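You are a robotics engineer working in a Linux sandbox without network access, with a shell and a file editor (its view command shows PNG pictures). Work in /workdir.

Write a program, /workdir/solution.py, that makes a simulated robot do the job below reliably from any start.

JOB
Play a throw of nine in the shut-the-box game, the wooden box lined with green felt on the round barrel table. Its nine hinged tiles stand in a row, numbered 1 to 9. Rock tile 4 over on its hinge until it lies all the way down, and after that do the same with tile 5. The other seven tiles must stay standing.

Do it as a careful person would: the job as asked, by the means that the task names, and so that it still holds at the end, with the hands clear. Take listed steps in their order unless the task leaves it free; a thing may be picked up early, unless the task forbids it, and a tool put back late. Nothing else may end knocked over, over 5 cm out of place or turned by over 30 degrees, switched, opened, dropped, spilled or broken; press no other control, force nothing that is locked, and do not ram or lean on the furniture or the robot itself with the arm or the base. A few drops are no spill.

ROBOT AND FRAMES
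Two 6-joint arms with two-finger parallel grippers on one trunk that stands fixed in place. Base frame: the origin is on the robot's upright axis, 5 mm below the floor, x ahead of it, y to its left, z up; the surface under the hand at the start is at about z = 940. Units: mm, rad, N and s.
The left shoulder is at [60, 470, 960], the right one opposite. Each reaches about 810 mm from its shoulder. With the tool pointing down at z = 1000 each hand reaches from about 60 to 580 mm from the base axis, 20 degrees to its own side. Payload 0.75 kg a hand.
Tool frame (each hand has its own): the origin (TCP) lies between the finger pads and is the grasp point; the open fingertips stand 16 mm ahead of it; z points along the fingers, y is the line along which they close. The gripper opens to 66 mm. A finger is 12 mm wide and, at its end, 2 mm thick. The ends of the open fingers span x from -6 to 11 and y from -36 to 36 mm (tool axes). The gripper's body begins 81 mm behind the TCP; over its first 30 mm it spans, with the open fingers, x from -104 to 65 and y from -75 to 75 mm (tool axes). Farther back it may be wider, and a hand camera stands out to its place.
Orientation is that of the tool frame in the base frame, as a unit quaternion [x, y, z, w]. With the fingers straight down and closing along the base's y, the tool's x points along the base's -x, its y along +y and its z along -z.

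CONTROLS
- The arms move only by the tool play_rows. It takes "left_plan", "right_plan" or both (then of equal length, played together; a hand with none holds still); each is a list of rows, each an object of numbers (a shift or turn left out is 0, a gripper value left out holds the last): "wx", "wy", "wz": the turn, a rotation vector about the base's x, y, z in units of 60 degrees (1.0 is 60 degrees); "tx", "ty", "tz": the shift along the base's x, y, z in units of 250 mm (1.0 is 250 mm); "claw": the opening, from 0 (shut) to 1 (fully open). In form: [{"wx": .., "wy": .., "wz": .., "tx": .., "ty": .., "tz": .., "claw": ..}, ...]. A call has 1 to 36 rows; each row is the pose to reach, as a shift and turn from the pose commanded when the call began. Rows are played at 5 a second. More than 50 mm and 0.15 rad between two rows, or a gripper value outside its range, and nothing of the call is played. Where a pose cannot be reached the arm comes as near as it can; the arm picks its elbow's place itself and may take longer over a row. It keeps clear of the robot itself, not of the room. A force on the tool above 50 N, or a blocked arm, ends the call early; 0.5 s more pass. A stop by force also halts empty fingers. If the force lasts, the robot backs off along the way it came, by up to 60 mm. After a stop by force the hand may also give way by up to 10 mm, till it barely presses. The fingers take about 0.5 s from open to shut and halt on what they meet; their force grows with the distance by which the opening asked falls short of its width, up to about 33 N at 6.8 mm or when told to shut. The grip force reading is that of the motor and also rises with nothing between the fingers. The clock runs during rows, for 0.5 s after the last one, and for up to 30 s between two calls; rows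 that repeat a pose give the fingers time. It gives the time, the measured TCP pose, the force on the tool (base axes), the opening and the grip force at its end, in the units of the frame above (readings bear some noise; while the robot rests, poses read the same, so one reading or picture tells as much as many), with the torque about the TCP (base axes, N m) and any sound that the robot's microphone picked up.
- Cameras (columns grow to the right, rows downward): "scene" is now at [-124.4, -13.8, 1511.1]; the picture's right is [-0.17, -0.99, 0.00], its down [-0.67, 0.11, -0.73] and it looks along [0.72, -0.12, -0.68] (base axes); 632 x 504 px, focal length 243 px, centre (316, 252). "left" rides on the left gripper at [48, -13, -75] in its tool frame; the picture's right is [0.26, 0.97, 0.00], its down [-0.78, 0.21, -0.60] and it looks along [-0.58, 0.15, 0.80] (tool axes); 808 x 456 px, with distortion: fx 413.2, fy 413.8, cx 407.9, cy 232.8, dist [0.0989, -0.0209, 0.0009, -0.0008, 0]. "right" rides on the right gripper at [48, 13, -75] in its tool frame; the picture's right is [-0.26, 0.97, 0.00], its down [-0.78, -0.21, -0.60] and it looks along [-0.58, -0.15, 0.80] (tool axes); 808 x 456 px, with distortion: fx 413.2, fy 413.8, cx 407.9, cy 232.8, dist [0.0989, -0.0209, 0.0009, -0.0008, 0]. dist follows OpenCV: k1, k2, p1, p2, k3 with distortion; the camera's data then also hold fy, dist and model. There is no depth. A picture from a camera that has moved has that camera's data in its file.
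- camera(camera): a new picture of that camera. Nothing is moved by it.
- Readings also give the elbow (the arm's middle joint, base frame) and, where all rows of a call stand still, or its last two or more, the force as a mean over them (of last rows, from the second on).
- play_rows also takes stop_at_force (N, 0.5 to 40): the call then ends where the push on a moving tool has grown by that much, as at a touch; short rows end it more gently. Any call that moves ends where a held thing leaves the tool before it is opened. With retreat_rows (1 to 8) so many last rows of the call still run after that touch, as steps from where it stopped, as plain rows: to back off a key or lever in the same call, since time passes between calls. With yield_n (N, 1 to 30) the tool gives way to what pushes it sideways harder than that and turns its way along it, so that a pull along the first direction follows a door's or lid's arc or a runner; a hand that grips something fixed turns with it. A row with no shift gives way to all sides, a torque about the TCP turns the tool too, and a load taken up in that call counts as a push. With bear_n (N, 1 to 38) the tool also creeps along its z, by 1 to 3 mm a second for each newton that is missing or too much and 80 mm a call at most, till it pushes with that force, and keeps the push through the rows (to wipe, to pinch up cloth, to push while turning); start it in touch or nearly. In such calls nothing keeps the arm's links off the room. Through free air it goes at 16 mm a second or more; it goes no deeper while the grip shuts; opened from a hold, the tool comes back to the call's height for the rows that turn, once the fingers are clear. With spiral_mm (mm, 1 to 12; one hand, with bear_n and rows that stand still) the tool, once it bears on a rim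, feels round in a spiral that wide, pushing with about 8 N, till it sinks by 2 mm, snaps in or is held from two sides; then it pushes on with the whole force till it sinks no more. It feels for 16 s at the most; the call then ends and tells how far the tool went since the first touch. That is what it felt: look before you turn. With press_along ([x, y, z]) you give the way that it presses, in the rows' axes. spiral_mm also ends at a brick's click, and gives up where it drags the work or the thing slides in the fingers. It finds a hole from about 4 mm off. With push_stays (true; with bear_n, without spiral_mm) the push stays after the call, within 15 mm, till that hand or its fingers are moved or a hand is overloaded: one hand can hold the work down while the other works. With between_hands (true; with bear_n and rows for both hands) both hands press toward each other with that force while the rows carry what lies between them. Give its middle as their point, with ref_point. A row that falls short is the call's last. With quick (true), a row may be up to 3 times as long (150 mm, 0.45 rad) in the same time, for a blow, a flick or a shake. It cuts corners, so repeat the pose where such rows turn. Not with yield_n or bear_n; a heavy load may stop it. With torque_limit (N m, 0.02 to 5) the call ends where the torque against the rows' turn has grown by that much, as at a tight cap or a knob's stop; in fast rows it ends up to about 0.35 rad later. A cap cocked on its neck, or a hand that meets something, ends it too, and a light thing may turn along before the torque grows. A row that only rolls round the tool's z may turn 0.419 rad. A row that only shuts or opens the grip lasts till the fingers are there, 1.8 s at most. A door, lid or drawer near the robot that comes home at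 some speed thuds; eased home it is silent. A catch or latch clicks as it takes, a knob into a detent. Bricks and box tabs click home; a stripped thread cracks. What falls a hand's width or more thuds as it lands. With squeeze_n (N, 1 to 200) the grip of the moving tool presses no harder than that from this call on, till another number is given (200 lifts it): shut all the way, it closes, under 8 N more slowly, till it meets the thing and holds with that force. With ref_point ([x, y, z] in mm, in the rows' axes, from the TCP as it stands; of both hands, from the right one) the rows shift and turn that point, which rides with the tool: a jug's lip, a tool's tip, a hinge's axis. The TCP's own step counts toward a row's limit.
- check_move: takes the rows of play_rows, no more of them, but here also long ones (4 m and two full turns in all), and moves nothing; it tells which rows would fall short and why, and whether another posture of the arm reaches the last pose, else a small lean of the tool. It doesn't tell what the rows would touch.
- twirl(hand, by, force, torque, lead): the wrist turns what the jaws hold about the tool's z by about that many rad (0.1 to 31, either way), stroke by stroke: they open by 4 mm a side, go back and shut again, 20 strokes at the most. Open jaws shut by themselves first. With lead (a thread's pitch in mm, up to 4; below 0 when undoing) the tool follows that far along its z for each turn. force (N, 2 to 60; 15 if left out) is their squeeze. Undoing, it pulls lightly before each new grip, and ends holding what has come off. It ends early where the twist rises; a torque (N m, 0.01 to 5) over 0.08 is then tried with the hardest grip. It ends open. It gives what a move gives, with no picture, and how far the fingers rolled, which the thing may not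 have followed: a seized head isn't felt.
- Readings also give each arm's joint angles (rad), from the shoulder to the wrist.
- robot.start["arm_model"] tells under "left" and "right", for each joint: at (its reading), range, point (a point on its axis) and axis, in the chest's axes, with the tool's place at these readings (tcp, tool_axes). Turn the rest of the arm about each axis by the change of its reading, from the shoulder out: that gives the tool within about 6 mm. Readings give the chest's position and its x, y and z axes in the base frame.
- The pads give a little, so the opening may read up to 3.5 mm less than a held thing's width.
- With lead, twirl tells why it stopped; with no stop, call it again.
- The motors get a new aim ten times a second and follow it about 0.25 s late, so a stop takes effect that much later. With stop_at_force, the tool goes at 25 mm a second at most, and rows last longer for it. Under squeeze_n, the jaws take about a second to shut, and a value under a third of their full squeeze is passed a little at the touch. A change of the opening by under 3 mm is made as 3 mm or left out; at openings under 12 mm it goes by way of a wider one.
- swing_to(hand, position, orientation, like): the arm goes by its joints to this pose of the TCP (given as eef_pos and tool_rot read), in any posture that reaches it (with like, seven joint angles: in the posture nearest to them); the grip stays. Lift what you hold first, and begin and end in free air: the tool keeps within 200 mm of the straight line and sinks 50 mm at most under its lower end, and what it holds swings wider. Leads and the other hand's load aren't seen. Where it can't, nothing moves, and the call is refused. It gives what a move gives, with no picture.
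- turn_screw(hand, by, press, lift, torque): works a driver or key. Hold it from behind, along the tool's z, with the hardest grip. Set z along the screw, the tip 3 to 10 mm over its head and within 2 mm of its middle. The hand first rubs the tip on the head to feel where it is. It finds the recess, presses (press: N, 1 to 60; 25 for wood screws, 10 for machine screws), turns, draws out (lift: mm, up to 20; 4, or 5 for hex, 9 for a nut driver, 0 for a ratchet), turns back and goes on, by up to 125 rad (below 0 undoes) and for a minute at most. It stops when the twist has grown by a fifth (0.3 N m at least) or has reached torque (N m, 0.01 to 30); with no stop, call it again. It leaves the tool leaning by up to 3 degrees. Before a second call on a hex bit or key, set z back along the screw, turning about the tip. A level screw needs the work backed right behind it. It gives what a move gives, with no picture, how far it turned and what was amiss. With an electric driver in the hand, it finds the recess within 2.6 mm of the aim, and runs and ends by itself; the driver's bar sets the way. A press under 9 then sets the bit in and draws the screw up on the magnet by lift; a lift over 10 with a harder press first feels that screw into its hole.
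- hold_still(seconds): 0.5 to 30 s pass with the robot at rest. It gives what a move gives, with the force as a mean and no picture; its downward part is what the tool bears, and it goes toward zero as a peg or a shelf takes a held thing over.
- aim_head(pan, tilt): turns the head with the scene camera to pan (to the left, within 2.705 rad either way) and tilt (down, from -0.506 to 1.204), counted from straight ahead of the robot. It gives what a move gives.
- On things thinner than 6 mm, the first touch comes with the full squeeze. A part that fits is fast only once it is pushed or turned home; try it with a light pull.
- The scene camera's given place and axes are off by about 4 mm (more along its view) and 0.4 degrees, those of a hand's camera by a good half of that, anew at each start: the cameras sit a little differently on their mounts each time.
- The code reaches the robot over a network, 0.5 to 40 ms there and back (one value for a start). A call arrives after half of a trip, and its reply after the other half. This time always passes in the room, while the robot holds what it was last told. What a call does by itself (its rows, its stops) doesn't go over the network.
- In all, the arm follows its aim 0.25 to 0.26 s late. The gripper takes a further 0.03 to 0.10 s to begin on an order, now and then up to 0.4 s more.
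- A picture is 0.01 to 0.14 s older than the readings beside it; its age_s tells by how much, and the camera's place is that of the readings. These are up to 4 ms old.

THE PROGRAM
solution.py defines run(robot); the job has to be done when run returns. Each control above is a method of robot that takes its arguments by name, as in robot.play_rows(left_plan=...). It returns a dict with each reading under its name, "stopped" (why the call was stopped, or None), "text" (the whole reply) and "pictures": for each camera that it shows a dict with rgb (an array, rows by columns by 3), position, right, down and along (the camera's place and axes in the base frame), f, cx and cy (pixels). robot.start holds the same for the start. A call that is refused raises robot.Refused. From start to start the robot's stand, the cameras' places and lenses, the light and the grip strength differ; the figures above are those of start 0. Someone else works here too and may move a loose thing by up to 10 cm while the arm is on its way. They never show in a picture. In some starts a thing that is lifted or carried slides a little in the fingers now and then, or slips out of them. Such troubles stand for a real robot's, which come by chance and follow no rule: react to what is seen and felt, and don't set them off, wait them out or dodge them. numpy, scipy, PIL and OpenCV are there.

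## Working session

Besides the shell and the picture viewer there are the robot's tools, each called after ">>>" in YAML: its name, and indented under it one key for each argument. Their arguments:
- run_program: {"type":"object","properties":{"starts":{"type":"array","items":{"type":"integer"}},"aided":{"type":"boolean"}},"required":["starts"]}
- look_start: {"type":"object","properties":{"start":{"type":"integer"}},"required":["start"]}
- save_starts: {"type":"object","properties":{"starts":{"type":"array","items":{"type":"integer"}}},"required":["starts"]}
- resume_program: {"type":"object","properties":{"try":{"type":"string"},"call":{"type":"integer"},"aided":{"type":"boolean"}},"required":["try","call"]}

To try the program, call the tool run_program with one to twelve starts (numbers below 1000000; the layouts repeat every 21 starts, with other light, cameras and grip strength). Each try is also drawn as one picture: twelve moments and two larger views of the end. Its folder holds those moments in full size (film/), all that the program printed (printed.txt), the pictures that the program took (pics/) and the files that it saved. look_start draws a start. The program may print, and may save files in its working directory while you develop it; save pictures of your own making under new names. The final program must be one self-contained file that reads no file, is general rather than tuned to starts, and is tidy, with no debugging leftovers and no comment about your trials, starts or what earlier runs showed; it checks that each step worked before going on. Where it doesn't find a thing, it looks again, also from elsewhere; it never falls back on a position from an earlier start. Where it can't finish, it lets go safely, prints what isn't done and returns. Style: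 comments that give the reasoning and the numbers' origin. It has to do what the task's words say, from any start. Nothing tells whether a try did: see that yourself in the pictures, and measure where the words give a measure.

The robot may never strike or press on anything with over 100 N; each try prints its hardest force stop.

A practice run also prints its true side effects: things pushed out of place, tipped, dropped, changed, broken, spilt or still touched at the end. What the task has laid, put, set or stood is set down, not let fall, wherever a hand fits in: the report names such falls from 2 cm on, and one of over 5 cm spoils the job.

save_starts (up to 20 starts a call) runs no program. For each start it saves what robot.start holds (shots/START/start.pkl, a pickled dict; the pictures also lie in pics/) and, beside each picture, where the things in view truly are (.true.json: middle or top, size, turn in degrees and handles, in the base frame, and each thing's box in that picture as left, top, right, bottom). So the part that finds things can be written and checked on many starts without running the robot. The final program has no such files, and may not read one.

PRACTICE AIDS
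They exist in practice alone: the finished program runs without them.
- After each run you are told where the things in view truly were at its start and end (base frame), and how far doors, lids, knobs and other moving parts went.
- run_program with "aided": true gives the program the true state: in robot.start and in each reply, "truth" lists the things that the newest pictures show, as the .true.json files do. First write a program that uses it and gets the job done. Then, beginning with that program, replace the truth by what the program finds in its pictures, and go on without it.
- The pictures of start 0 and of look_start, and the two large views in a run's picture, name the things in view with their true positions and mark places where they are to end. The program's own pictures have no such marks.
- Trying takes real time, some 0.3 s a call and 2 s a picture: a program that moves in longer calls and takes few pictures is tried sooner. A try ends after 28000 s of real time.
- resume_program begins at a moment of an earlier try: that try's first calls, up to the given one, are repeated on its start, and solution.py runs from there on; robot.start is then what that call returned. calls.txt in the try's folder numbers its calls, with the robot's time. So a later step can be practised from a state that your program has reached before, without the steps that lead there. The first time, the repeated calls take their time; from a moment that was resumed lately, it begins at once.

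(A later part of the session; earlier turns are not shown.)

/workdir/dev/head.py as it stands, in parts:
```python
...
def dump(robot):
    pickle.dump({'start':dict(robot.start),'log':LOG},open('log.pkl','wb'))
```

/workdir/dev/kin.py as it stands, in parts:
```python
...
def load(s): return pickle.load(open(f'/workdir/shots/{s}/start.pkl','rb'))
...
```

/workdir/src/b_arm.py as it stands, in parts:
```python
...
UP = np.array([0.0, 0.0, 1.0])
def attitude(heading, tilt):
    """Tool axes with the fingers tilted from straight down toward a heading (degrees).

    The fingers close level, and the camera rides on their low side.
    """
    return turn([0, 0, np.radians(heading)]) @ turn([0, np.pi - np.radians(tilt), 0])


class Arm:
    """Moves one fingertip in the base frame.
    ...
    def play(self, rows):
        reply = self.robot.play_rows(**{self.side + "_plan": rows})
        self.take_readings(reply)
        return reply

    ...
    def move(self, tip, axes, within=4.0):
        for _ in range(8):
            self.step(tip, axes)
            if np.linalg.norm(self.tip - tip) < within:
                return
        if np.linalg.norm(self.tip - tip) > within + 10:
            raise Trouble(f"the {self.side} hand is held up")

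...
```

```bash
cd /workdir && sed -n 122,146p runs/009_start16/printed.txt | cut -c1-200; for s in 0 5 7 9 14; do echo "#### $s"; awk '/== tip_over 4/{f=1} /== let_go/{if(f){exit}} f' runs/009_start$s/printed.txt | grep -v LOOK | sed -n 5,20p | cut -c1-170; done
```

```text
    l d [-3.4 -4.9 -1.3] tip [-26.5  74.2  58.6] w 0.0 F [-4. 14.  6.] q 0.949 0.695  {4: 8.0} ([637.0, -149.0], -2.0)
    l d [-3.5 -4.9 -0.8] tip [-26.2  72.8  59.1] w 0.0 F [-19.  23.   5.] q 0.96 0.67  {4: 8.0} ([638.0, -151.0], -2.0)
LOOK 31 left OK ev 250 share 0.71 doff [-0.6  2.9 -0.2] off [-10.6  52.6   2.9] twist [-1.9  0.5  2.1] tip [-26.6  75.6  58.8] {4: 7.5} {4: 8.0} ([638.0, -151.0], -2.0) 1.6s
    l d [-3.4 -4.9 -1.5] tip [-26.3  74.   58.7] w 0.0 F [-15.  25.   6.] q 0.97 0.648  {4: 8.1} ([638.0, -152.0], -2.0)
    l d [-3.7 -4.9 -0.9] tip [-26.3  71.4  59. ] w 0.0 F [-19.  27.   5.] q 0.984 0.62  {4: 8.4} ([638.0, -155.0], -2.0)
LOOK 32 left OK ev 255 share 0.72 doff [-0.2  3.7 -0.2] off [-10.7  56.3   2.7] twist [-1.9  0.5  1.6] tip [-26.6  75.2  58.9] {4: 8.0} {4: 8.4} ([638.0, -155.0], -2.0) 1.6s
    l d [-3.4 -4.9 -1.5] tip [-26.6  74.5  59.2] w 0.0 F [-15.  28.   6.] q 0.988 0.613  {4: 9.0} ([638.0, -155.0], -2.0)
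    l d [-3.4 -4.9 -1.5] tip [-26.4  72.1  59.8] w 0.0 F [-12.  26.   8.] q 0.998 0.597  {4: 12.1} ([638.0, -155.0], -2.0)
LOOK 33 left OK ev 222 share 0.65 doff [-0.4  0.4  0.1] off [-11.1  56.6   2.8] twist [-1.9  0.5  1.5] tip [-26.7  72.4  59.7] {4: 12.0} {4: 12.1} ([638.0, -155.0], -2.0) 1.5s
    l d [-3.3 -5.  -1.3] tip [-26.7  69.2  60.4] w 0.0 F [-14.  29.   6.] q 1.019 0.55  {4: 16.3} ([638.0, -155.0], -2.0)
    l d [-3.3 -5.  -1. ] tip [-26.7  66.3  60.7] w 0.0 F [-0. 20.  8.] q 1.044 0.501  {4: 20.2} ([638.0, -155.0], -2.0)
LOOK 34 left OK ev 205 share 0.62 doff [-0.3 -0.6  0.2] off [-11.4  56.1   3. ] twist [-1.9  0.5  1.3] tip [-26.8  66.1  60.7] {4: 20.0} {4: 20.2} ([638.0, -155.0], -2.0) 1.6s
    l d [-3.3 -4.9 -0.7] tip [-27.5  63.   60.7] w 0.0 F [-12.  29.   6.] q 1.061 0.464  {4: 23.7} ([638.0, -155.0], -1.0)
    l d [-2.5 -4.9 -0.7] tip [-26.9  61.5  60.5] w 0.0 F [-6. 27.  9.] q 1.08 0.428  {4: 23.7} ([639.0, -157.0], -1.0)
LOOK 35 left OK ev 215 share 0.67 doff [-0.5  1.9  1.1] off [-11.8  58.    4.1] twist [-1.9  0.3  1.2] tip [-27.1  63.5  61.8] {4: 23.0} {4: 23.7} ([639.0, -157.0], -1.0) 1.6s
    l d [-2.9 -4.9 -1.8] tip [-26.4  61.3  61.8] w 0.0 F [-4. 27.  8.] q 1.105 0.384  {4: 23.9} ([639.0, -159.0], -1.0)
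    l d [-3.6 -4.9 -1.8] tip [-24.9  59.9  61.4] w 0.0 F [-1. 23.  9.] q 1.162 0.265  {4: 23.9} ([641.0, -161.0], -2.0)
LOOK 36 left OK ev 224 share 0.68 doff [-2.1  3.4 -1.3] off [-13.9  61.4   2.7] twist [-1.9  0.5  0.9] tip [-27.   63.2  60.2] {4: 24.0} {4: 23.9} ([641.0, -161.0], -2.0) 1.6s
    l d [-3.  -4.9 -0.2] tip [-26.6  63.4  59.3] w 0.0 F [ 6. 20. 11.] q 1.185 0.22  {4: 24.1} ([641.0, -163.0], -2.0)
    l d [-3.4 -4.8  0.7] tip [-26.5  63.3  59.3] w 0.0 F [ 6. 20. 10.] q 1.187 0.216  {4: 24.2} ([641.0, -163.0], -2.0)
LOOK 37 left OK ev 230 share 0.69 doff [-0.5 -0.5  0.5] off [-14.4  60.9   3.3] twist [-1.8  0.5  0.7] tip [-26.8  63.1  59.9] {4: 24.5} {4: 24.2} ([641.0, -163.0], -2.0) 1.6s
    l d [-0.9  0.8 14.7] tip [-27.1  62.5  59.8] w 0.0 F [16. 22.  3.] q 1.197 0.197  {3: 0.2, 4: 24.5} ([641.0, -163.0], -2.0)
    l d [-0.6  1.4 14.8] tip [-28.2  61.7  60.4] w 0.0 F [26. 12. -1.] q 1.162 0.267  {3: 0.2, 4: 24.5} ([640.0, -162.0], -1.0)
    l d [ 0.5  2.2 14.2] tip [-28.9  61.7  60.5] w 0.0 F [29.  8. -4.] q 1.154 0.284  {3: 0.2, 4: 24.5} ([640.0, -162.0], -1.0)
    l d [ 1.2  2.2 14.1] tip [-91.7  10.   98.7] w 0.0 F [-9.  4.  4.] q 1.124 0.241  {1: 0.5, 3: 0.2, 4: 27.3} ([636.0, -146.0], -2.0)
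#### 0
    l d [ 23.  -37.6 -14.3] tip [-50.9 127.2  81.1] w 0.0 F [-19.  13.  -2.] q 0.55 1.21  {} ([595.0, -131.0], -5.0)
    l d [  2.7  -5.7 -18.9] tip [-48.3 121.7  63.5] w 0.0 F [-19.  14.  -2.] q 0.588 1.19  {} ([595.0, -131.0], -5.0)
    l d [ 16.6 -22.8  -8.1] tip [-29.1 100.3  53.4] w 0.0 F [-22.  17.  -2.] q 0.712 1.002  {} ([595.0, -131.0], -5.0)
    l d [-1.5 -4.9  1.6] tip [-30.   95.3  54.8] w 0.0 F [-21.  17.  -4.] q 0.721 0.977  {} ([595.0, -131.0], -5.0)
    l d [-0.5 -5.  -1. ] tip [-30.   89.4  52.4] w 0.0 F [-23.  17.  -4.] q 0.738 0.953  {} ([595.0, -131.0], -5.0)
    l d [-0.4 -5.  -0.3] tip [-31.3  85.   52.1] w 0.0 F [-22.  18.  -2.] q 0.749 0.937  {} ([595.0, -131.0], -5.0)
    l d [ 0.8 -5.   2.1] tip [-27.2  82.9  51. ] w 0.0 F [-24.  21.  -4.] q 0.766 0.909  {} ([595.0, -131.0], -5.0)
    l d [-3.2 -4.6  3.8] tip [-26.4  83.6  52.1] w 0.0 F [-24.  24.  -5.] q 0.77 0.897  {} ([595.0, -131.0], -5.0)
    l d [-4.  -4.5  2.6] tip [-25.1  83.1  55. ] w 0.0 F [-23.  23.  -5.] q 0.773 0.885  {4: 1.7} ([595.0, -131.0], -5.0)
    l d [-5.3 -4.5 -0.1] tip [-28.8  78.6  55.5] w 0.0 F [-2.  9.  1.] q 0.773 0.883  {4: 7.6} ([595.0, -131.0], -5.0)
    l d [-1.6 -4.9  0.8] tip [-30.7  72.3  65.4] w 0.0 F [-20.  22.  -2.] q 0.773 0.859  {4: 11.1} ([595.0, -131.0], -5.0)
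    l d [ 0.5 -5.2 -6.3] tip [-29.   67.8  61.5] w 0.0 F [-22.  26.  -1.] q 0.799 0.817  {4: 18.9} ([595.0, -131.0], -5.0)
    l d [-1.4 -5.  -1.6] tip [-30.   62.3  60.9] w 0.0 F [-21.  25.  -2.] q 0.822 0.771  {4: 26.1} ([595.0, -131.0], -5.0)
    l d [-0.6 -4.9 -1. ] tip [-29.8  58.2  60.5] w 0.0 F [-21.  24.  -1.] q 0.84 0.738  {4: 31.8} ([595.0, -131.0], -5.0)
    l d [-0.8 -4.9 -0.6] tip [-29.9  52.9  59.7] w 0.0 F [-22.  27.  -2.] q 0.857 0.709  {4: 38.1} ([595.0, -131.0], -5.0)
    l d [-0.9  0.8 14.8] tip [-29.8  51.7  60.4] w 0.0 F [15. -7.  6.] q 0.859 0.707  {4: 38.8} ([595.0, -131.0], -5.0)
#### 5
    l d [ 16.  -26.5  -6.1] tip [-28.3 100.1  55.5] w 0.0 F [-14.  13.  -4.] q 0.454 1.304  {} ([523.0, -56.0], -4.0)
    l d [-2.1 -4.9 -1.1] tip [-29.9  94.5  55. ] w 0.0 F [-14.  12.  -4.] q 0.461 1.295  {} ([523.0, -56.0], -4.0)
    l d [-0.3 -5.  -1.3] tip [-29.7  88.5  53. ] w 0.0 F [-16.  13.  -5.] q 0.478 1.269  {} ([523.0, -56.0], -4.0)
    l d [-0.6 -4.9  0.5] tip [-30.   86.   53.4] w 0.0 F [-9. 10. -2.] q 0.483 1.257  {} ([523.0, -56.0], -4.0)
    l d [-0.4 -5.   0.5] tip [-27.4  84.5  52.5] w 0.0 F [-16.  19.  -5.] q 0.494 1.243  {} ([524.0, -57.0], -4.0)
    l d [-1.1 -4.9  2.1] tip [-28.3  81.9  53.7] w 0.0 F [-13.  16.  -4.] q 0.503 1.223  {4: 4.2} ([525.0, -57.0], -4.0)
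    l d [-1.9 -4.8  1.6] tip [-28.4  77.   55.2] w 0.0 F [-13.  17.  -4.] q 0.513 1.203  {4: 11.1} ([525.0, -57.0], -4.0)
    l d [-1.  -4.9  1.7] tip [-28.9  72.9  55.9] w 0.0 F [-16.  20.  -5.] q 0.522 1.189  {4: 17.3} ([525.0, -57.0], -4.0)
    l d [-1.4 -5.   2.2] tip [-29.5  66.9  61.6] w 0.0 F [-15.  20.  -4.] q 0.532 1.15  {4: 23.0} ([525.0, -57.0], -4.0)
    l d [-0.2 -5.  -1.8] tip [-29.7  62.8  61.9] w 0.0 F [-13.  19.  -3.] q 0.543 1.134  {4: 28.5} ([525.0, -57.0], -4.0)
    l d [-0.6 -5.1 -1.8] tip [-29.6  57.9  61.4] w 0.0 F [-15.  19.  -3.] q 0.555 1.114  {4: 34.7} ([525.0, -58.0], -4.0)
    l d [-1.8 -4.9 -0.1] tip [-28.2  53.3  59.7] w 0.0 F [-14.  19.  -2.] q 0.564 1.1  {4: 38.9} ([525.0, -58.0], -4.0)
    l d [-2.  -4.9  0.4] tip [-28.1  49.2  58.5] w 0.0 F [-14.  22.  -5.] q 0.585 1.061  {4: 44.4} ([525.0, -58.0], -4.0)
    l d [-2.8 -4.7  1.7] tip [-29.5  45.   58.9] w 0.0 F [-3. 10.  2.] q 0.588 1.058  {4: 47.7} ([525.0, -58.0], -4.0)
    l d [-0.9 -4.9  1.1] tip [-31.5  39.8  59.4] w 0.0 F [-14.  21.  -3.] q 0.592 1.051  {4: 52.4} ([525.0, -58.0], -4.0)
    l d [-1.   1.1 14.9] tip [-31.6  36.6  61.8] w 0.0 F [-8. 13. -5.] q 0.592 1.045  {4: 53.9} ([525.0, -58.0], -4.0)
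#### 7
    l d [ 30.9 -33.  -17.4] tip [-50.1 126.3  82.3] w 0.0 F [-17.   9.  -3.] q 0.445 1.276  {} ([632.0, -41.0], 4.0)
    l d [  2.9  -4.3 -20.1] tip [-48.4 122.8  60.9] w 0.0 F [-16.  10.  -2.] q 0.483 1.271  {} ([632.0, -41.0], 4.0)
    l d [ 20.2 -21.3  -5.9] tip [-28.8  99.1  55.6] w 0.0 F [-18.  12.  -4.] q 0.6 1.093  {} ([632.0, -41.0], 4.0)
    l d [-0.4 -5.1 -0.4] tip [-29.4  94.7  53.8] w 0.0 F [-19.  13.  -4.] q 0.618 1.058  {} ([632.0, -41.0], 4.0)
    l d [-0.4 -5.  -0.1] tip [-31.1  89.6  52.9] w 0.0 F [-17.  12.  -2.] q 0.625 1.049  {} ([632.0, -41.0], 4.0)
    l d [ 1.4 -4.9  0.2] tip [-28.3  85.   53.8] w 0.0 F [-20.  14.  -4.] q 0.641 1.021  {4: 0.2} ([632.0, -41.0], 4.0)
    l d [-1.2 -5.   0.5] tip [-27.   83.1  53.2] w 0.0 F [-18.  14.  -3.] q 0.654 0.997  {4: 2.4} ([632.0, -41.0], 4.0)
    l d [-2.6 -5.1  1.5] tip [-28.6  79.5  54.3] w 0.0 F [-13.  14.  -1.] q 0.656 0.991  {4: 7.6} ([632.0, -41.0], 4.0)
    l d [-1.1 -5.   1.7] tip [-30.6  73.2  57.2] w 0.0 F [-21.  16.  -4.] q 0.665 0.972  {4: 16.1} ([632.0, -41.0], 4.0)
    l d [ 0.8 -5.1  1.3] tip [-29.6  68.8  58.9] w 0.0 F [-21.  18.  -4.] q 0.679 0.941  {4: 20.9} ([632.0, -41.0], 4.0)
    l d [ 0.  -5.   0.5] tip [-29.9  64.2  59.6] w 0.0 F [-20.  18.  -4.] q 0.696 0.901  {4: 26.4} ([632.0, -41.0], 4.0)
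    l d [ 0.2 -5.   0.5] tip [-30.2  59.6  59.3] w 0.0 F [-22.  18.  -6.] q 0.716 0.867  {4: 32.6} ([632.0, -41.0], 4.0)
    l d [ 0.4 -5.   0.6] tip [-30.1  54.9  59. ] w 0.0 F [-20.  18.  -5.] q 0.726 0.852  {4: 38.0} ([632.0, -41.0], 4.0)
    l d [ 0.8 -5.   0.8] tip [-30.5  50.   60. ] w 0.0 F [-21.  20.  -5.] q 0.744 0.817  {4: 43.1} ([632.0, -41.0], 4.0)
    l d [-1.   0.8 14.8] tip [-34.9  43.6  69.1] w 0.0 F [-10.   9.  -3.] q 0.747 0.785  {4: 43.5} ([632.0, -41.0], 4.0)
    l d [3.  7.3 5.8] tip [-31.4  47.1  63.4] w 0.0 F [ 23. -17.   8.] q 0.747 0.803  {4: 43.7} ([632.0, -41.0], 4.0)
#### 9
    l d [ 0.2 -2.2  5.8] tip [-47.7 121.7  61.8] w 0.0 F [-13.  11.  -0.] q 0.445 1.295  {} ([551.0, -74.0], -2.0)
    l d [ 17.2 -20.8  -4.7] tip [-29.7 100.5  56.5] w 0.0 F [-20.  15.  -6.] q 0.543 1.148  {} ([551.0, -74.0], -2.0)
    l d [-0.8 -5.1 -2.4] tip [-31.5  94.7  53.2] w 0.0 F [-18.  16.  -4.] q 0.553 1.14  {} ([551.0, -74.0], -2.0)
    l d [ 1.3 -5.   0.5] tip [-29.3  90.3  54.3] w 0.0 F [-19.  17.  -4.] q 0.565 1.119  {} ([551.0, -74.0], -2.0)
    l d [-1.  -5.  -1.7] tip [-29.7  85.8  52.9] w 0.0 F [-21.  17.  -6.] q 0.576 1.107  {} ([551.0, -74.0], -2.0)
    l d [-0.3 -5.   1.1] tip [-27.3  84.5  51. ] w 0.0 F [-22.  22.  -7.] q 0.595 1.075  {} ([551.0, -74.0], -2.0)
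    l d [-3.2 -4.8  3.2] tip [-27.1  84.4  51.4] w 0.0 F [-21.  23.  -7.] q 0.595 1.073  {} ([551.0, -74.0], -2.0)
    l d [-3.  -4.8  3. ] tip [-27.5  81.8  52.2] w 0.0 F [-21.  25.  -8.] q 0.602 1.063  {4: 0.3} ([552.0, -77.0], -1.0)
    l d [-3.5 -4.8  2.5] tip [-28.7  81.4  53.9] w 0.0 F [-15.  20.  -4.] q 0.602 1.059  {4: 5.8} ([552.0, -77.0], -1.0)
    l d [-1.4 -5.   1.6] tip [-31.3  71.9  62.3] w 0.0 F [-15.  19.  -3.] q 0.604 1.035  {4: 16.4} ([552.0, -77.0], -1.0)
    l d [ 1.7 -5.4 -3.7] tip [-30.7  66.8  66.4] w 0.0 F [-20.  25.  -3.] q 0.623 0.984  {4: 18.2} ([552.0, -77.0], -1.0)
    l d [ 0.9 -5.1 -6.4] tip [-30.5  60.8  66.8] w 0.0 F [-20.  22.   1.] q 0.644 0.946  {4: 25.6} ([552.0, -77.0], -1.0)
    l d [ 1.  -5.2 -7.8] tip [-29.2  55.6  64. ] w 0.0 F [-19.  22.   1.] q 0.675 0.904  {4: 36.6} ([552.0, -77.0], -1.0)
    l d [-1.  -5.2 -4. ] tip [-29.9  50.6  57.9] w 0.0 F [-18.  22.   1.] q 0.703 0.862  {4: 47.0} ([552.0, -77.0], -1.0)
    l d [-0.9  0.9 14.9] tip [-26.5  48.9  56.9] w 0.0 F [-9. 14. -2.] q 0.705 0.859  {4: 47.2} ([552.0, -77.0], -1.0)
    l d [-0.3  0.7 15.1] tip [-26.6  48.9  57.1] w 0.0 F [ 18. -10.   5.] q 0.705 0.859  {4: 47.2} ([552.0, -77.0], -1.0)
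#### 14
    l d [ 3.2 -3.4  5.9] tip [-46.4 120.9  61.5] w 0.0 F [-16.  11.  -6.] q 0.286 1.531  {} ([554.0, -4.0], 5.0)
    l d [ 18.4 -18.8  -6. ] tip [-30.6 100.9  53.9] w 0.0 F [-18.  12.  -5.] q 0.377 1.415  {} ([554.0, -4.0], 5.0)
    l d [ 0.7 -4.9  0.3] tip [-31.7  96.   53.8] w 0.0 F [-16.  13.  -3.] q 0.386 1.403  {} ([554.0, -4.0], 5.0)
    l d [ 2.  -4.8  0.1] tip [-28.5  91.   54.5] w 0.0 F [-17.  12.  -4.] q 0.401 1.377  {} ([554.0, -4.0], 5.0)
    l d [-1.3 -5.1 -1.6] tip [-29.2  85.8  53. ] w 0.0 F [-18.  15.  -5.] q 0.414 1.365  {} ([554.0, -4.0], 5.0)
    l d [-0.4 -5.   1.1] tip [-28.1  85.2  52.2] w 0.0 F [-21.  19.  -5.] q 0.421 1.351  {} ([554.0, -4.0], 5.0)
    l d [-1.4 -5.1  1.8] tip [-27.6  84.4  51.9] w 0.0 F [-18.  20.  -3.] q 0.426 1.344  {} ([554.0, -5.0], 5.0)
    l d [-2.1 -5.   2.5] tip [-26.9  82.7  52.4] w 0.0 F [-16.  18.  -3.] q 0.429 1.337  {4: 2.2} ([555.0, -5.0], 5.0)
    l d [-2.4 -5.1  2.4] tip [-28.2  78.2  54.4] w 0.0 F [-18.  19.  -8.] q 0.438 1.318  {4: 9.9} ([555.0, -5.0], 5.0)
    l d [-1.5 -5.1  2. ] tip [-29.   74.9  55.8] w 0.0 F [-13.  18.  -3.] q 0.443 1.306  {4: 14.6} ([555.0, -5.0], 5.0)
    l d [-0.5 -5.1  1.3] tip [-32.9  66.2  63.4] w 0.0 F [-18.  20.  -5.] q 0.445 1.286  {4: 23.4} ([555.0, -5.0], 5.0)
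    l d [ 3.4 -5.  -3.3] tip [-32.6  59.2  63.4] w 0.0 F [-19.  21.  -3.] q 0.466 1.248  {4: 31.8} ([555.0, -5.0], 5.0)
    l d [ 0.4 -5.1 -2.1] tip [-30.   52.1  61.3] w 0.0 F [-18.  20.  -3.] q 0.485 1.216  {4: 38.4} ([555.0, -5.0], 5.0)
    l d [ 0.4 -5.  -1.3] tip [-30.1  46.5  59.7] w 0.0 F [-20.  21.  -3.] q 0.501 1.196  {4: 45.7} ([555.0, -5.0], 5.0)
    l d [-1.7 -5.1 -0.2] tip [-28.1  43.2  58.8] w 0.0 F [-19.  23.  -4.] q 0.511 1.182  {4: 50.3} ([555.0, -5.0], 5.0)
    l d [-1.1  0.9 14.9] tip [-28.9  42.1  60.1] w 0.0 F [-5. 11. -4.] q 0.511 1.178  {4: 50.5} ([555.0, -6.0], 5.0)
```

View /workdir/runs/009_start16/film.png

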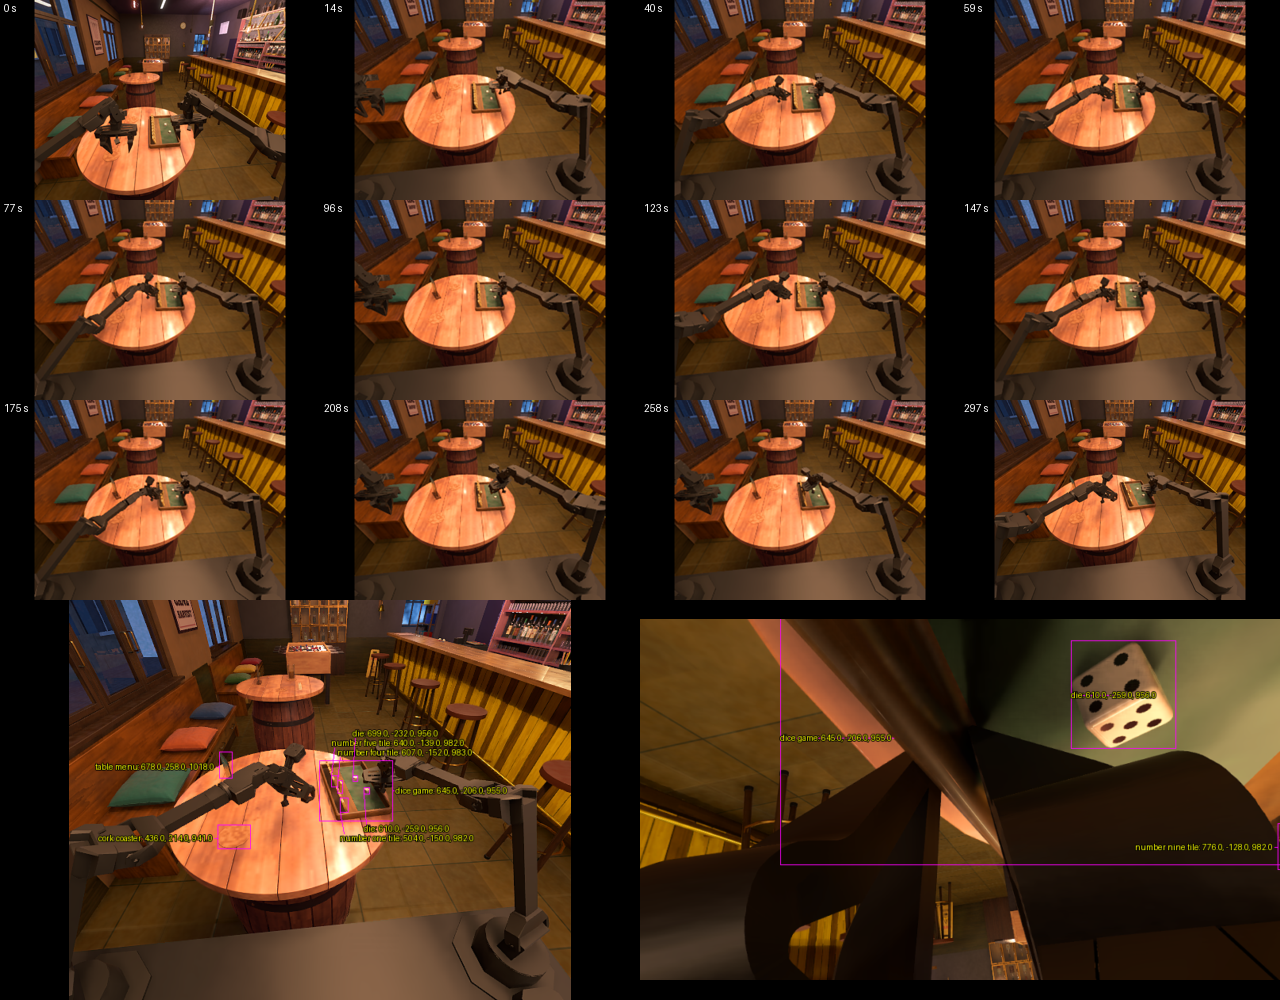

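```bash
cd /workdir && sed -n 1,6p runs/009_start16/calls.txt | cut -c1-400; cat dev/kin.py; python3 - <<'E'
import pickle
s=pickle.load(open('shots/16/start.pkl','rb'))
print(s.keys())
import pprint
pprint.pprint(s['arm_model']['left'],width=200,compact=True)
E
cat dev/clear2.py | head -60; python3 -c "import mujoco" 
```

```text
1 3.1 s play_rows
2 5.2 s play_rows
3 6.3 s aim_head
4 6.4 s camera
5 10.2 s play_rows
6 10.2 s camera
import pickle, json, numpy as np
from scipy.spatial.transform import Rotation as Ro
def load(s): return pickle.load(open(f'/workdir/shots/{s}/start.pkl','rb'))
def truth(s):
    t={}
    for c in ['scene','right','left']:
        for x in json.load(open(f'/workdir/shots/{s}/pics/000_{c}.true.json'))['things']:
            t[x['name']]=x
    g=t['dice game']
    piv=np.array([x['pivot'] for n,x in t.items() if 'tile' in n])
    yaw=np.arctan(np.polyfit(piv[:,0],piv[:,1],1)[0])
    o=np.array(g['centre']); o[2]=g['foot_top_z'][0]
    return o,yaw
def Rz(a): return Ro.from_rotvec([0,0,a]).as_matrix()
dict_keys(['stopped', 'text', 't', 'left_eef_pos', 'left_tool_rot', 'left_wrist_force', 'left_wrist_torque', 'left_grip_width', 'left_grip_force', 'left_joint angles', 'left_elbow', 'right_eef_pos', 'right_tool_rot', 'right_wrist_force', 'right_wrist_torque', 'right_grip_width', 'right_grip_force', 'right_joint angles', 'right_elbow', 'chest position', 'chest axes', 'head pan, tilt', 'pictures', 'arm_model'])
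{'at': [1.04371, 0.2995, 0.0, 0.85539, 0.00332, 2.00032, 1.04406],
 'axis': [[0.0, 0.0, -1.0], [0.8643, 0.5029, 0.0], [0.0, 0.0, 0.0], [0.8643, 0.5029, 0.0], [-0.4601, 0.7906, -0.404], [0.865, 0.5018, -0.003], [0.0094, -0.0102, 0.9999]],
 'point': [[60.0, 470.0, -48.1], [60.0, 470.0, 0.0], [60.0, 470.0, 0.0], [133.1, 344.3, 269.1], [225.1, 186.2, 349.9], [271.1, 107.1, 390.3], [270.2, 108.2, 285.6]],
 'range': [[-3.05433, 3.05433], [-1.81514, 1.22173], [0.0, 0.0], [0.03491, 3.10669], [-3.05433, 3.05433], [-1.8326, 2.19911], [-3.05433, 3.05433]],
 'slides': [False, False, False, False, False, False, False],
 'tcp': [269.3, 109.2, 190.6],
 'tool_axes': [[-1.0, 0.0003, 0.0086], [0.0004, 0.9999, 0.0102], [-0.0086, 0.0102, -0.9999]]}
import sys; sys.path.insert(0,'/workdir/dev')
from clear import *
F2=np.vstack([F,[(25,y,-s) for y in np.linspace(-26,26,14) for s in (63,70,80)]])
def ypos(Q,x,z,ang):
    y=100
    while sd(Q+[x,y,z],0,ang)>0 and y>0: y-=.5
    return y
for x0,n in ((4,4),(0,5)):
  for az in(-50,-55,-60,-70,-80):
    for th in(42,50,58,66,72):
        Q=F2@tool(az,th).T; out=[];ys=[]
        for ang,z in((0,52),(15,56),(30,60),(40,60),(50,59)):
            y=ypos(Q,x0,z,ang); ys.append(y)
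            out.append(round(min(sd(Q+[x0,y,z],k,0) for k in((-1,-2,1) if n==4 else (-2,-3,1)))))
        print(n,az,th,out,ys)
```

```bash
cd /workdir && cat src/a_vision.py src/b_arm.py > solution.py && cat >> solution.py <<'E'
import pickle
class Trouble(Exception): pass
def run(robot):
    log=[]
    _play=Arm.play
    def p(self,rows):
        r=_play(self,rows); log.append((self.side,rows[-1],{k:v for k,v in r.items() if k.startswith(self.side) or k=='stopped'})); return r
    Arm.play=p
    L,R=Arm(robot,'left'),Arm(robot,'right')
    L.move(np.array([270,400,1140.]),attitude(0,0),30); R.move(np.array([270,-400,1140.]),attitude(0,0),30)
    L.move(np.array([540,20,1090.]),attitude(-55,55),10)
    rad=np.array([.73,-.68,0]); lat=np.array([.68,.73,0])
    def go(d,w=(0,0,0)):
        row=dict(zip(("tx","ty","tz","wx","wy","wz"),np.r_[np.array(d)/250,np.array(w)/60].tolist())); L.play([row,row])
    for d in (lat*6,UP*10,rad*4):
        for s in (1,-1,-1,1):
            for i in range(3): go(d*s)
    for w in (lat*2,UP*2,rad*2):
        for s in (1,-1,-1,1):
            for i in range(2): go([0,0,0],w*s)
    pickle.dump((log,{k:v for k,v in robot.start.items() if k!='pictures'}),open('id.pkl','wb'))
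E
```

```text
(no output)
```

>>> run_program:
  starts: [16,5]
  aided: true

```text
start 16: the program ran to its end; ended at 64 s after 64 calls; force stops 0; side effects: dice box four was not taken as far as it goes; dice box five was not taken as far as it goes; picture: runs/010_start16/film.png
truly, at the start (base frame, mm): number four tile middle [586.0, -42.0, 982.0], turned to -0.0 degrees (shut 0.0, open 105.0); number five tile middle [620.0, -43.0, 982.0], turned to -0.0 degrees (shut 0.0, open 105.0); number one tile middle [484.0, -40.0, 982.0], turned to -0.0 degrees (shut 0.0, open 105.0); cork coaster middle [436.0, 214.0, 941.0], turned 179.0 degrees; number two tile middle [518.0, -41.0, 982.0], turned to -0.0 degrees (shut 0.0, open 105.0); number three tile middle [552.0, -42.0, 982.0], turned to -0.0 degrees (shut 0.0, open 105.0); die middle [577.0, -159.0, 956.0], turned -156.0 degrees; dice game middle [619.0, -110.0, 955.0], turned -1.0 degrees; number six tile middle [654.0, -44.0, 982.0], turned to -0.0 degrees (shut 0.0, open 105.0); die middle [668.0, -142.0, 956.0], turned -116.0 degrees; number seven tile middle [688.0, -45.0, 982.0], turned to -0.0 degrees (shut 0.0, open 105.0)
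truly, at the end (base frame, mm): number four tile middle [586.0, -42.0, 982.0], turned to -0.0 degrees (shut 0.0, open 105.0); number five tile middle [620.0, -43.0, 982.0], turned to -0.0 degrees (shut 0.0, open 105.0); number three tile middle [552.0, -42.0, 982.0], turned to -0.0 degrees (shut 0.0, open 105.0); number two tile middle [518.0, -41.0, 982.0], turned to -0.0 degrees (shut 0.0, open 105.0); number one tile middle [484.0, -40.0, 982.0], turned to -0.0 degrees (shut 0.0, open 105.0); number six tile middle [654.0, -44.0, 982.0], turned to -0.0 degrees (shut 0.0, open 105.0); number seven tile middle [688.0, -45.0, 982.0], turned to -0.0 degrees (shut 0.0, open 105.0); dice game middle [619.0, -110.0, 955.0], turned -1.0 degrees; number eight tile middle [722.0, -46.0, 982.0], turned to -0.0 degrees (shut 0.0, open 105.0); die middle [577.0, -159.0, 956.0], turned -156.0 degrees; number nine tile middle [756.0, -46.0, 982.0], turned to -0.0 degrees (shut 0.0, open 105.0); die middle [668.0, -142.0, 956.0], turned -116.0 degrees; cork coaster middle [436.0, 214.0, 941.0], turned 179.0 degrees; table menu middle [678.0, 258.0, 1018.0], turned -151.0 degrees; cork coaster middle [794.0, 125.0, 941.0], turned 179.0 degrees
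truly, parts that move: number four tile turns from 0 (shut) to 105 (open) degrees: -0 at the start, -0 to -0 on the way, -0 at the end; number five tile turns from 0 (shut) to 105 (open) degrees: -0 at the start, -0 to -0 on the way, -0 at the end; number one tile turns from 0 (shut) to 105 (open) degrees: -0 at the start, -0 to -0 on the way, -0 at the end; number two tile turns from 0 (shut) to 105 (open) degrees: -0 at the start, -0 to -0 on the way, -0 at the end; number three tile turns from 0 (shut) to 105 (open) degrees: -0 at the start, -0 to -0 on the way, -0 at the end; number six tile turns from 0 (shut) to 105 (open) degrees: -0 at the start, -0 to -0 on the way, -0 at the end; number seven tile turns from 0 (shut) to 105 (open) degrees: -0 at the start, -0 to -0 on the way, -0 at the end; number eight tile turns from 0 (shut) to 105 (open) degrees: -0 at the start, -0 to -0 on the way, -0 at the end

start 5: the program ran to its end; ended at 67 s after 64 calls; force stops 0; side effects: dice box four was not taken as far as it goes; dice box five was not taken as far as it goes; picture: runs/010_start5/film.png
truly, at the start (base frame, mm): number four tile middle [494.0, 15.0, 971.0], turned to -0.0 degrees (shut 0.0, open 105.0); number five tile middle [528.0, 13.0, 971.0], turned to -0.0 degrees (shut 0.0, open 105.0); number one tile middle [392.0, 22.0, 971.0], turned to -0.0 degrees (shut 0.0, open 105.0); number two tile middle [426.0, 20.0, 971.0], turned to -0.0 degrees (shut 0.0, open 105.0); number three tile middle [460.0, 17.0, 971.0], turned to -0.0 degrees (shut 0.0, open 105.0); cork coaster middle [354.0, 277.0, 931.0], turned 176.0 degrees; die middle [480.0, -101.0, 946.0], turned -159.0 degrees; dice game middle [523.0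, -54.0, 945.0], turned -4.0 degrees; number six tile middle [561.0, 11.0, 971.0], turned to -0.0 degrees (shut 0.0, open 105.0); die middle [571.0, -87.0, 946.0], turned -119.0 degrees; number seven tile middle [595.0, 9.0, 971.0], turned to -0.0 degrees (shut 0.0, open 105.0); number eight tile middle [629.0, 7.0, 971.0], turned to -0.0 degrees (shut 0.0, open 105.0); table menu middle [597.0, 312.0, 1008.0], turned -154.0 degrees; number nine tile middle [663.0, 4.0, 971.0], turned to -0.0 degrees (shut 0.0, open 105.0)
truly, at the end (base frame, mm): number four tile middle [494.0, 15.0, 971.0], turned to -0.0 degrees (shut 0.0, open 105.0); number five tile middle [528.0, 13.0, 971.0], turned to -0.0 degrees (shut 0.0, open 105.0); number six tile middle [561.0, 11.0, 971.0], turned to -0.0 degrees (shut 0.0, open 105.0); number seven tile middle [595.0, 9.0, 971.0], turned to -0.0 degrees (shut 0.0, open 105.0); number three tile middle [460.0, 17.0, 971.0], turned to -0.0 degrees (shut 0.0, open 105.0); number eight tile middle [629.0, 7.0, 971.0], turned to -0.0 degrees (shut 0.0, open 105.0); number two tile middle [426.0, 20.0, 971.0], turned to -0.0 degrees (shut 0.0, open 105.0); number nine tile middle [663.0, 4.0, 971.0], turned to -0.0 degrees (shut 0.0, open 105.0); dice game middle [523.0, -54.0, 945.0], turned -4.0 degrees; die middle [571.0, -87.0, 946.0], turned -119.0 degrees; number one tile middle [392.0, 22.0, 971.0], turned to -0.0 degrees (shut 0.0, open 105.0); die middle [480.0, -101.0, 946.0], turned -159.0 degrees; cork coaster middle [708.0, 175.0, 931.0], turned 176.0 degrees; table menu middle [597.0, 312.0, 1008.0], turned -154.0 degrees; cork coaster middle [354.0, 277.0, 931.0], turned 176.0 degrees
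truly, parts that move: number four tile turns from 0 (shut) to 105 (open) degrees: -0 at the start, -0 to -0 on the way, -0 at the end; number five tile turns from 0 (shut) to 105 (open) degrees: -0 at the start, -0 to -0 on the way, -0 at the end; number one tile turns from 0 (shut) to 105 (open) degrees: -0 at the start, -0 to -0 on the way, -0 at the end; number two tile turns from 0 (shut) to 105 (open) degrees: -0 at the start, -0 to -0 on the way, -0 at the end; number three tile turns from 0 (shut) to 105 (open) degrees: -0 at the start, -0 to -0 on the way, -0 at the end; number six tile turns from 0 (shut) to 105 (open) degrees: -0 at the start, -0 to -0 on the way, -0 at the end; number seven tile turns from 0 (shut) to 105 (open) degrees: -0 at the start, -0 to -0 on the way, -0 at the end; number eight tile turns from 0 (shut) to 105 (open) degrees: -0 at the start, -0 to -0 on the way, -0 at the end
```

```bash
cd /workdir && ls runs/010_start16 && cat > dev/ident.py <<'E'
import pickle,sys,numpy as np
from scipy.spatial.transform import Rotation as Ro
np.set_printoptions(precision=2,suppress=True,linewidth=200)
IDX=[0,1,3,4,5,6]
def fk(m,q):
    R=np.eye(3);t=np.zeros(3);ax=[];pt=[]
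    for i in IDX:
        a=R@np.array(m['axis'][i]);a/=np.linalg.norm(a);p=R@np.array(m['point'][i])+t
        ax.append(a);pt.append(p)
        r=Ro.from_rotvec(a*(q[i]-m['at'][i])).as_matrix()
        R=r@R;t=r@(t-p)+p
    tcp=R@np.array(m['tcp'])+t
    J=np.array([np.r_[np.cross(a,tcp-p)/1000,a] for a,p in zip(ax,pt)]).T
    return tcp,R,J
if __name__=='__main__':
  for s in sys.argv[1:]:
    log,st=pickle.load(open(s,'rb'))
    m=st['arm_model']['left']
    cp=np.array(st['left_eef_pos']);cR=Ro.from_quat(st['left_tool_rot'])
    D=[];T=[];Q=[]
    for side,row,r in log:
        if side!='left':continue
        cp=cp+250*np.array([row.get(k,0) for k in('tx','ty','tz')]);cR=Ro.from_rotvec(np.radians(60)*np.array([row.get(k,0) for k in('wx','wy','wz')]))*cR
        q=np.array(r['left_joint angles']);p0,R0,J=fk(m,q)
        e=np.r_[(cp-r['left_eef_pos'])/1000,(cR*Ro.from_quat(r['left_tool_rot']).inv()).as_rotvec()]
        qq=q.copy()
        for _ in range(5):
            p,R,Jq=fk(m,qq); d=np.r_[(p-p0)/1000,Ro.from_matrix(R@R0.T).as_rotvec()]
            qq[IDX]+=np.linalg.solve(Jq,e-d)
        D.append((qq-q)[IDX]);T.append(-J.T@np.r_[r['left_wrist_force'],r['left_wrist_torque']]);Q.append(q[IDX])
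    D=np.array(D)[3:];T=np.array(T)[3:];Q=np.array(Q)[3:]
    print(s)
    for j in range(6):
        k,b=np.polyfit(D[:,j],T[:,j],1)
        print(j,'K %.1f b %.2f res %.2f'%(k,b,np.std(T[:,j]-k*D[:,j]-b)),'dq range',np.array([D[:,j].min(),D[:,j].max()])*57.3,'tau',np.array([T[:,j].min(),T[:,j].max()]))
E
python3 dev/ident.py runs/010_start16/id.pkl runs/010_start5/id.pkl
```

```text
calls.txt
film
film.png
id.pkl
pics
printed.txt
solution.py
runs/010_start16/id.pkl
0 K 241.4 b -2.26 res 1.10 dq range [0.23 0.85] tau [-2.95  1.88]
1 K -38.8 b -0.83 res 2.29 dq range [-2.33  0.43] tau [-5.02  3.74]
2 K 468.7 b 1.06 res 3.03 dq range [-1.29  0.57] tau [-7.12  6.19]
3 K 1.9 b 0.08 res 0.21 dq range [-2.65 -1.17] tau [-0.39  0.48]
4 K -257.3 b -4.26 res 2.72 dq range [-1.79 -0.15] tau [-4.92  4.45]
5 K -5.3 b 0.18 res 0.05 dq range [0.78 2.39] tau [-0.09  0.15]
runs/010_start5/id.pkl
0 K 210.3 b -2.16 res 1.01 dq range [0.23 0.79] tau [-2.26  1.95]
1 K -19.5 b -0.51 res 2.06 dq range [-2.44  0.54] tau [-4.32  3.4 ]
2 K 378.8 b 1.11 res 2.58 dq range [-1.28  0.9 ] tau [-6.03  5.36]
3 K -5.4 b -0.20 res 0.16 dq range [-2.79 -1.35] tau [-0.39  0.32]
4 K -290.1 b -4.89 res 2.13 dq range [-2.02 -0.13] tau [-4.25  4.08]
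5 K -6.5 b 0.21 res 0.06 dq range [1.17 2.57] tau [-0.09  0.15]
```

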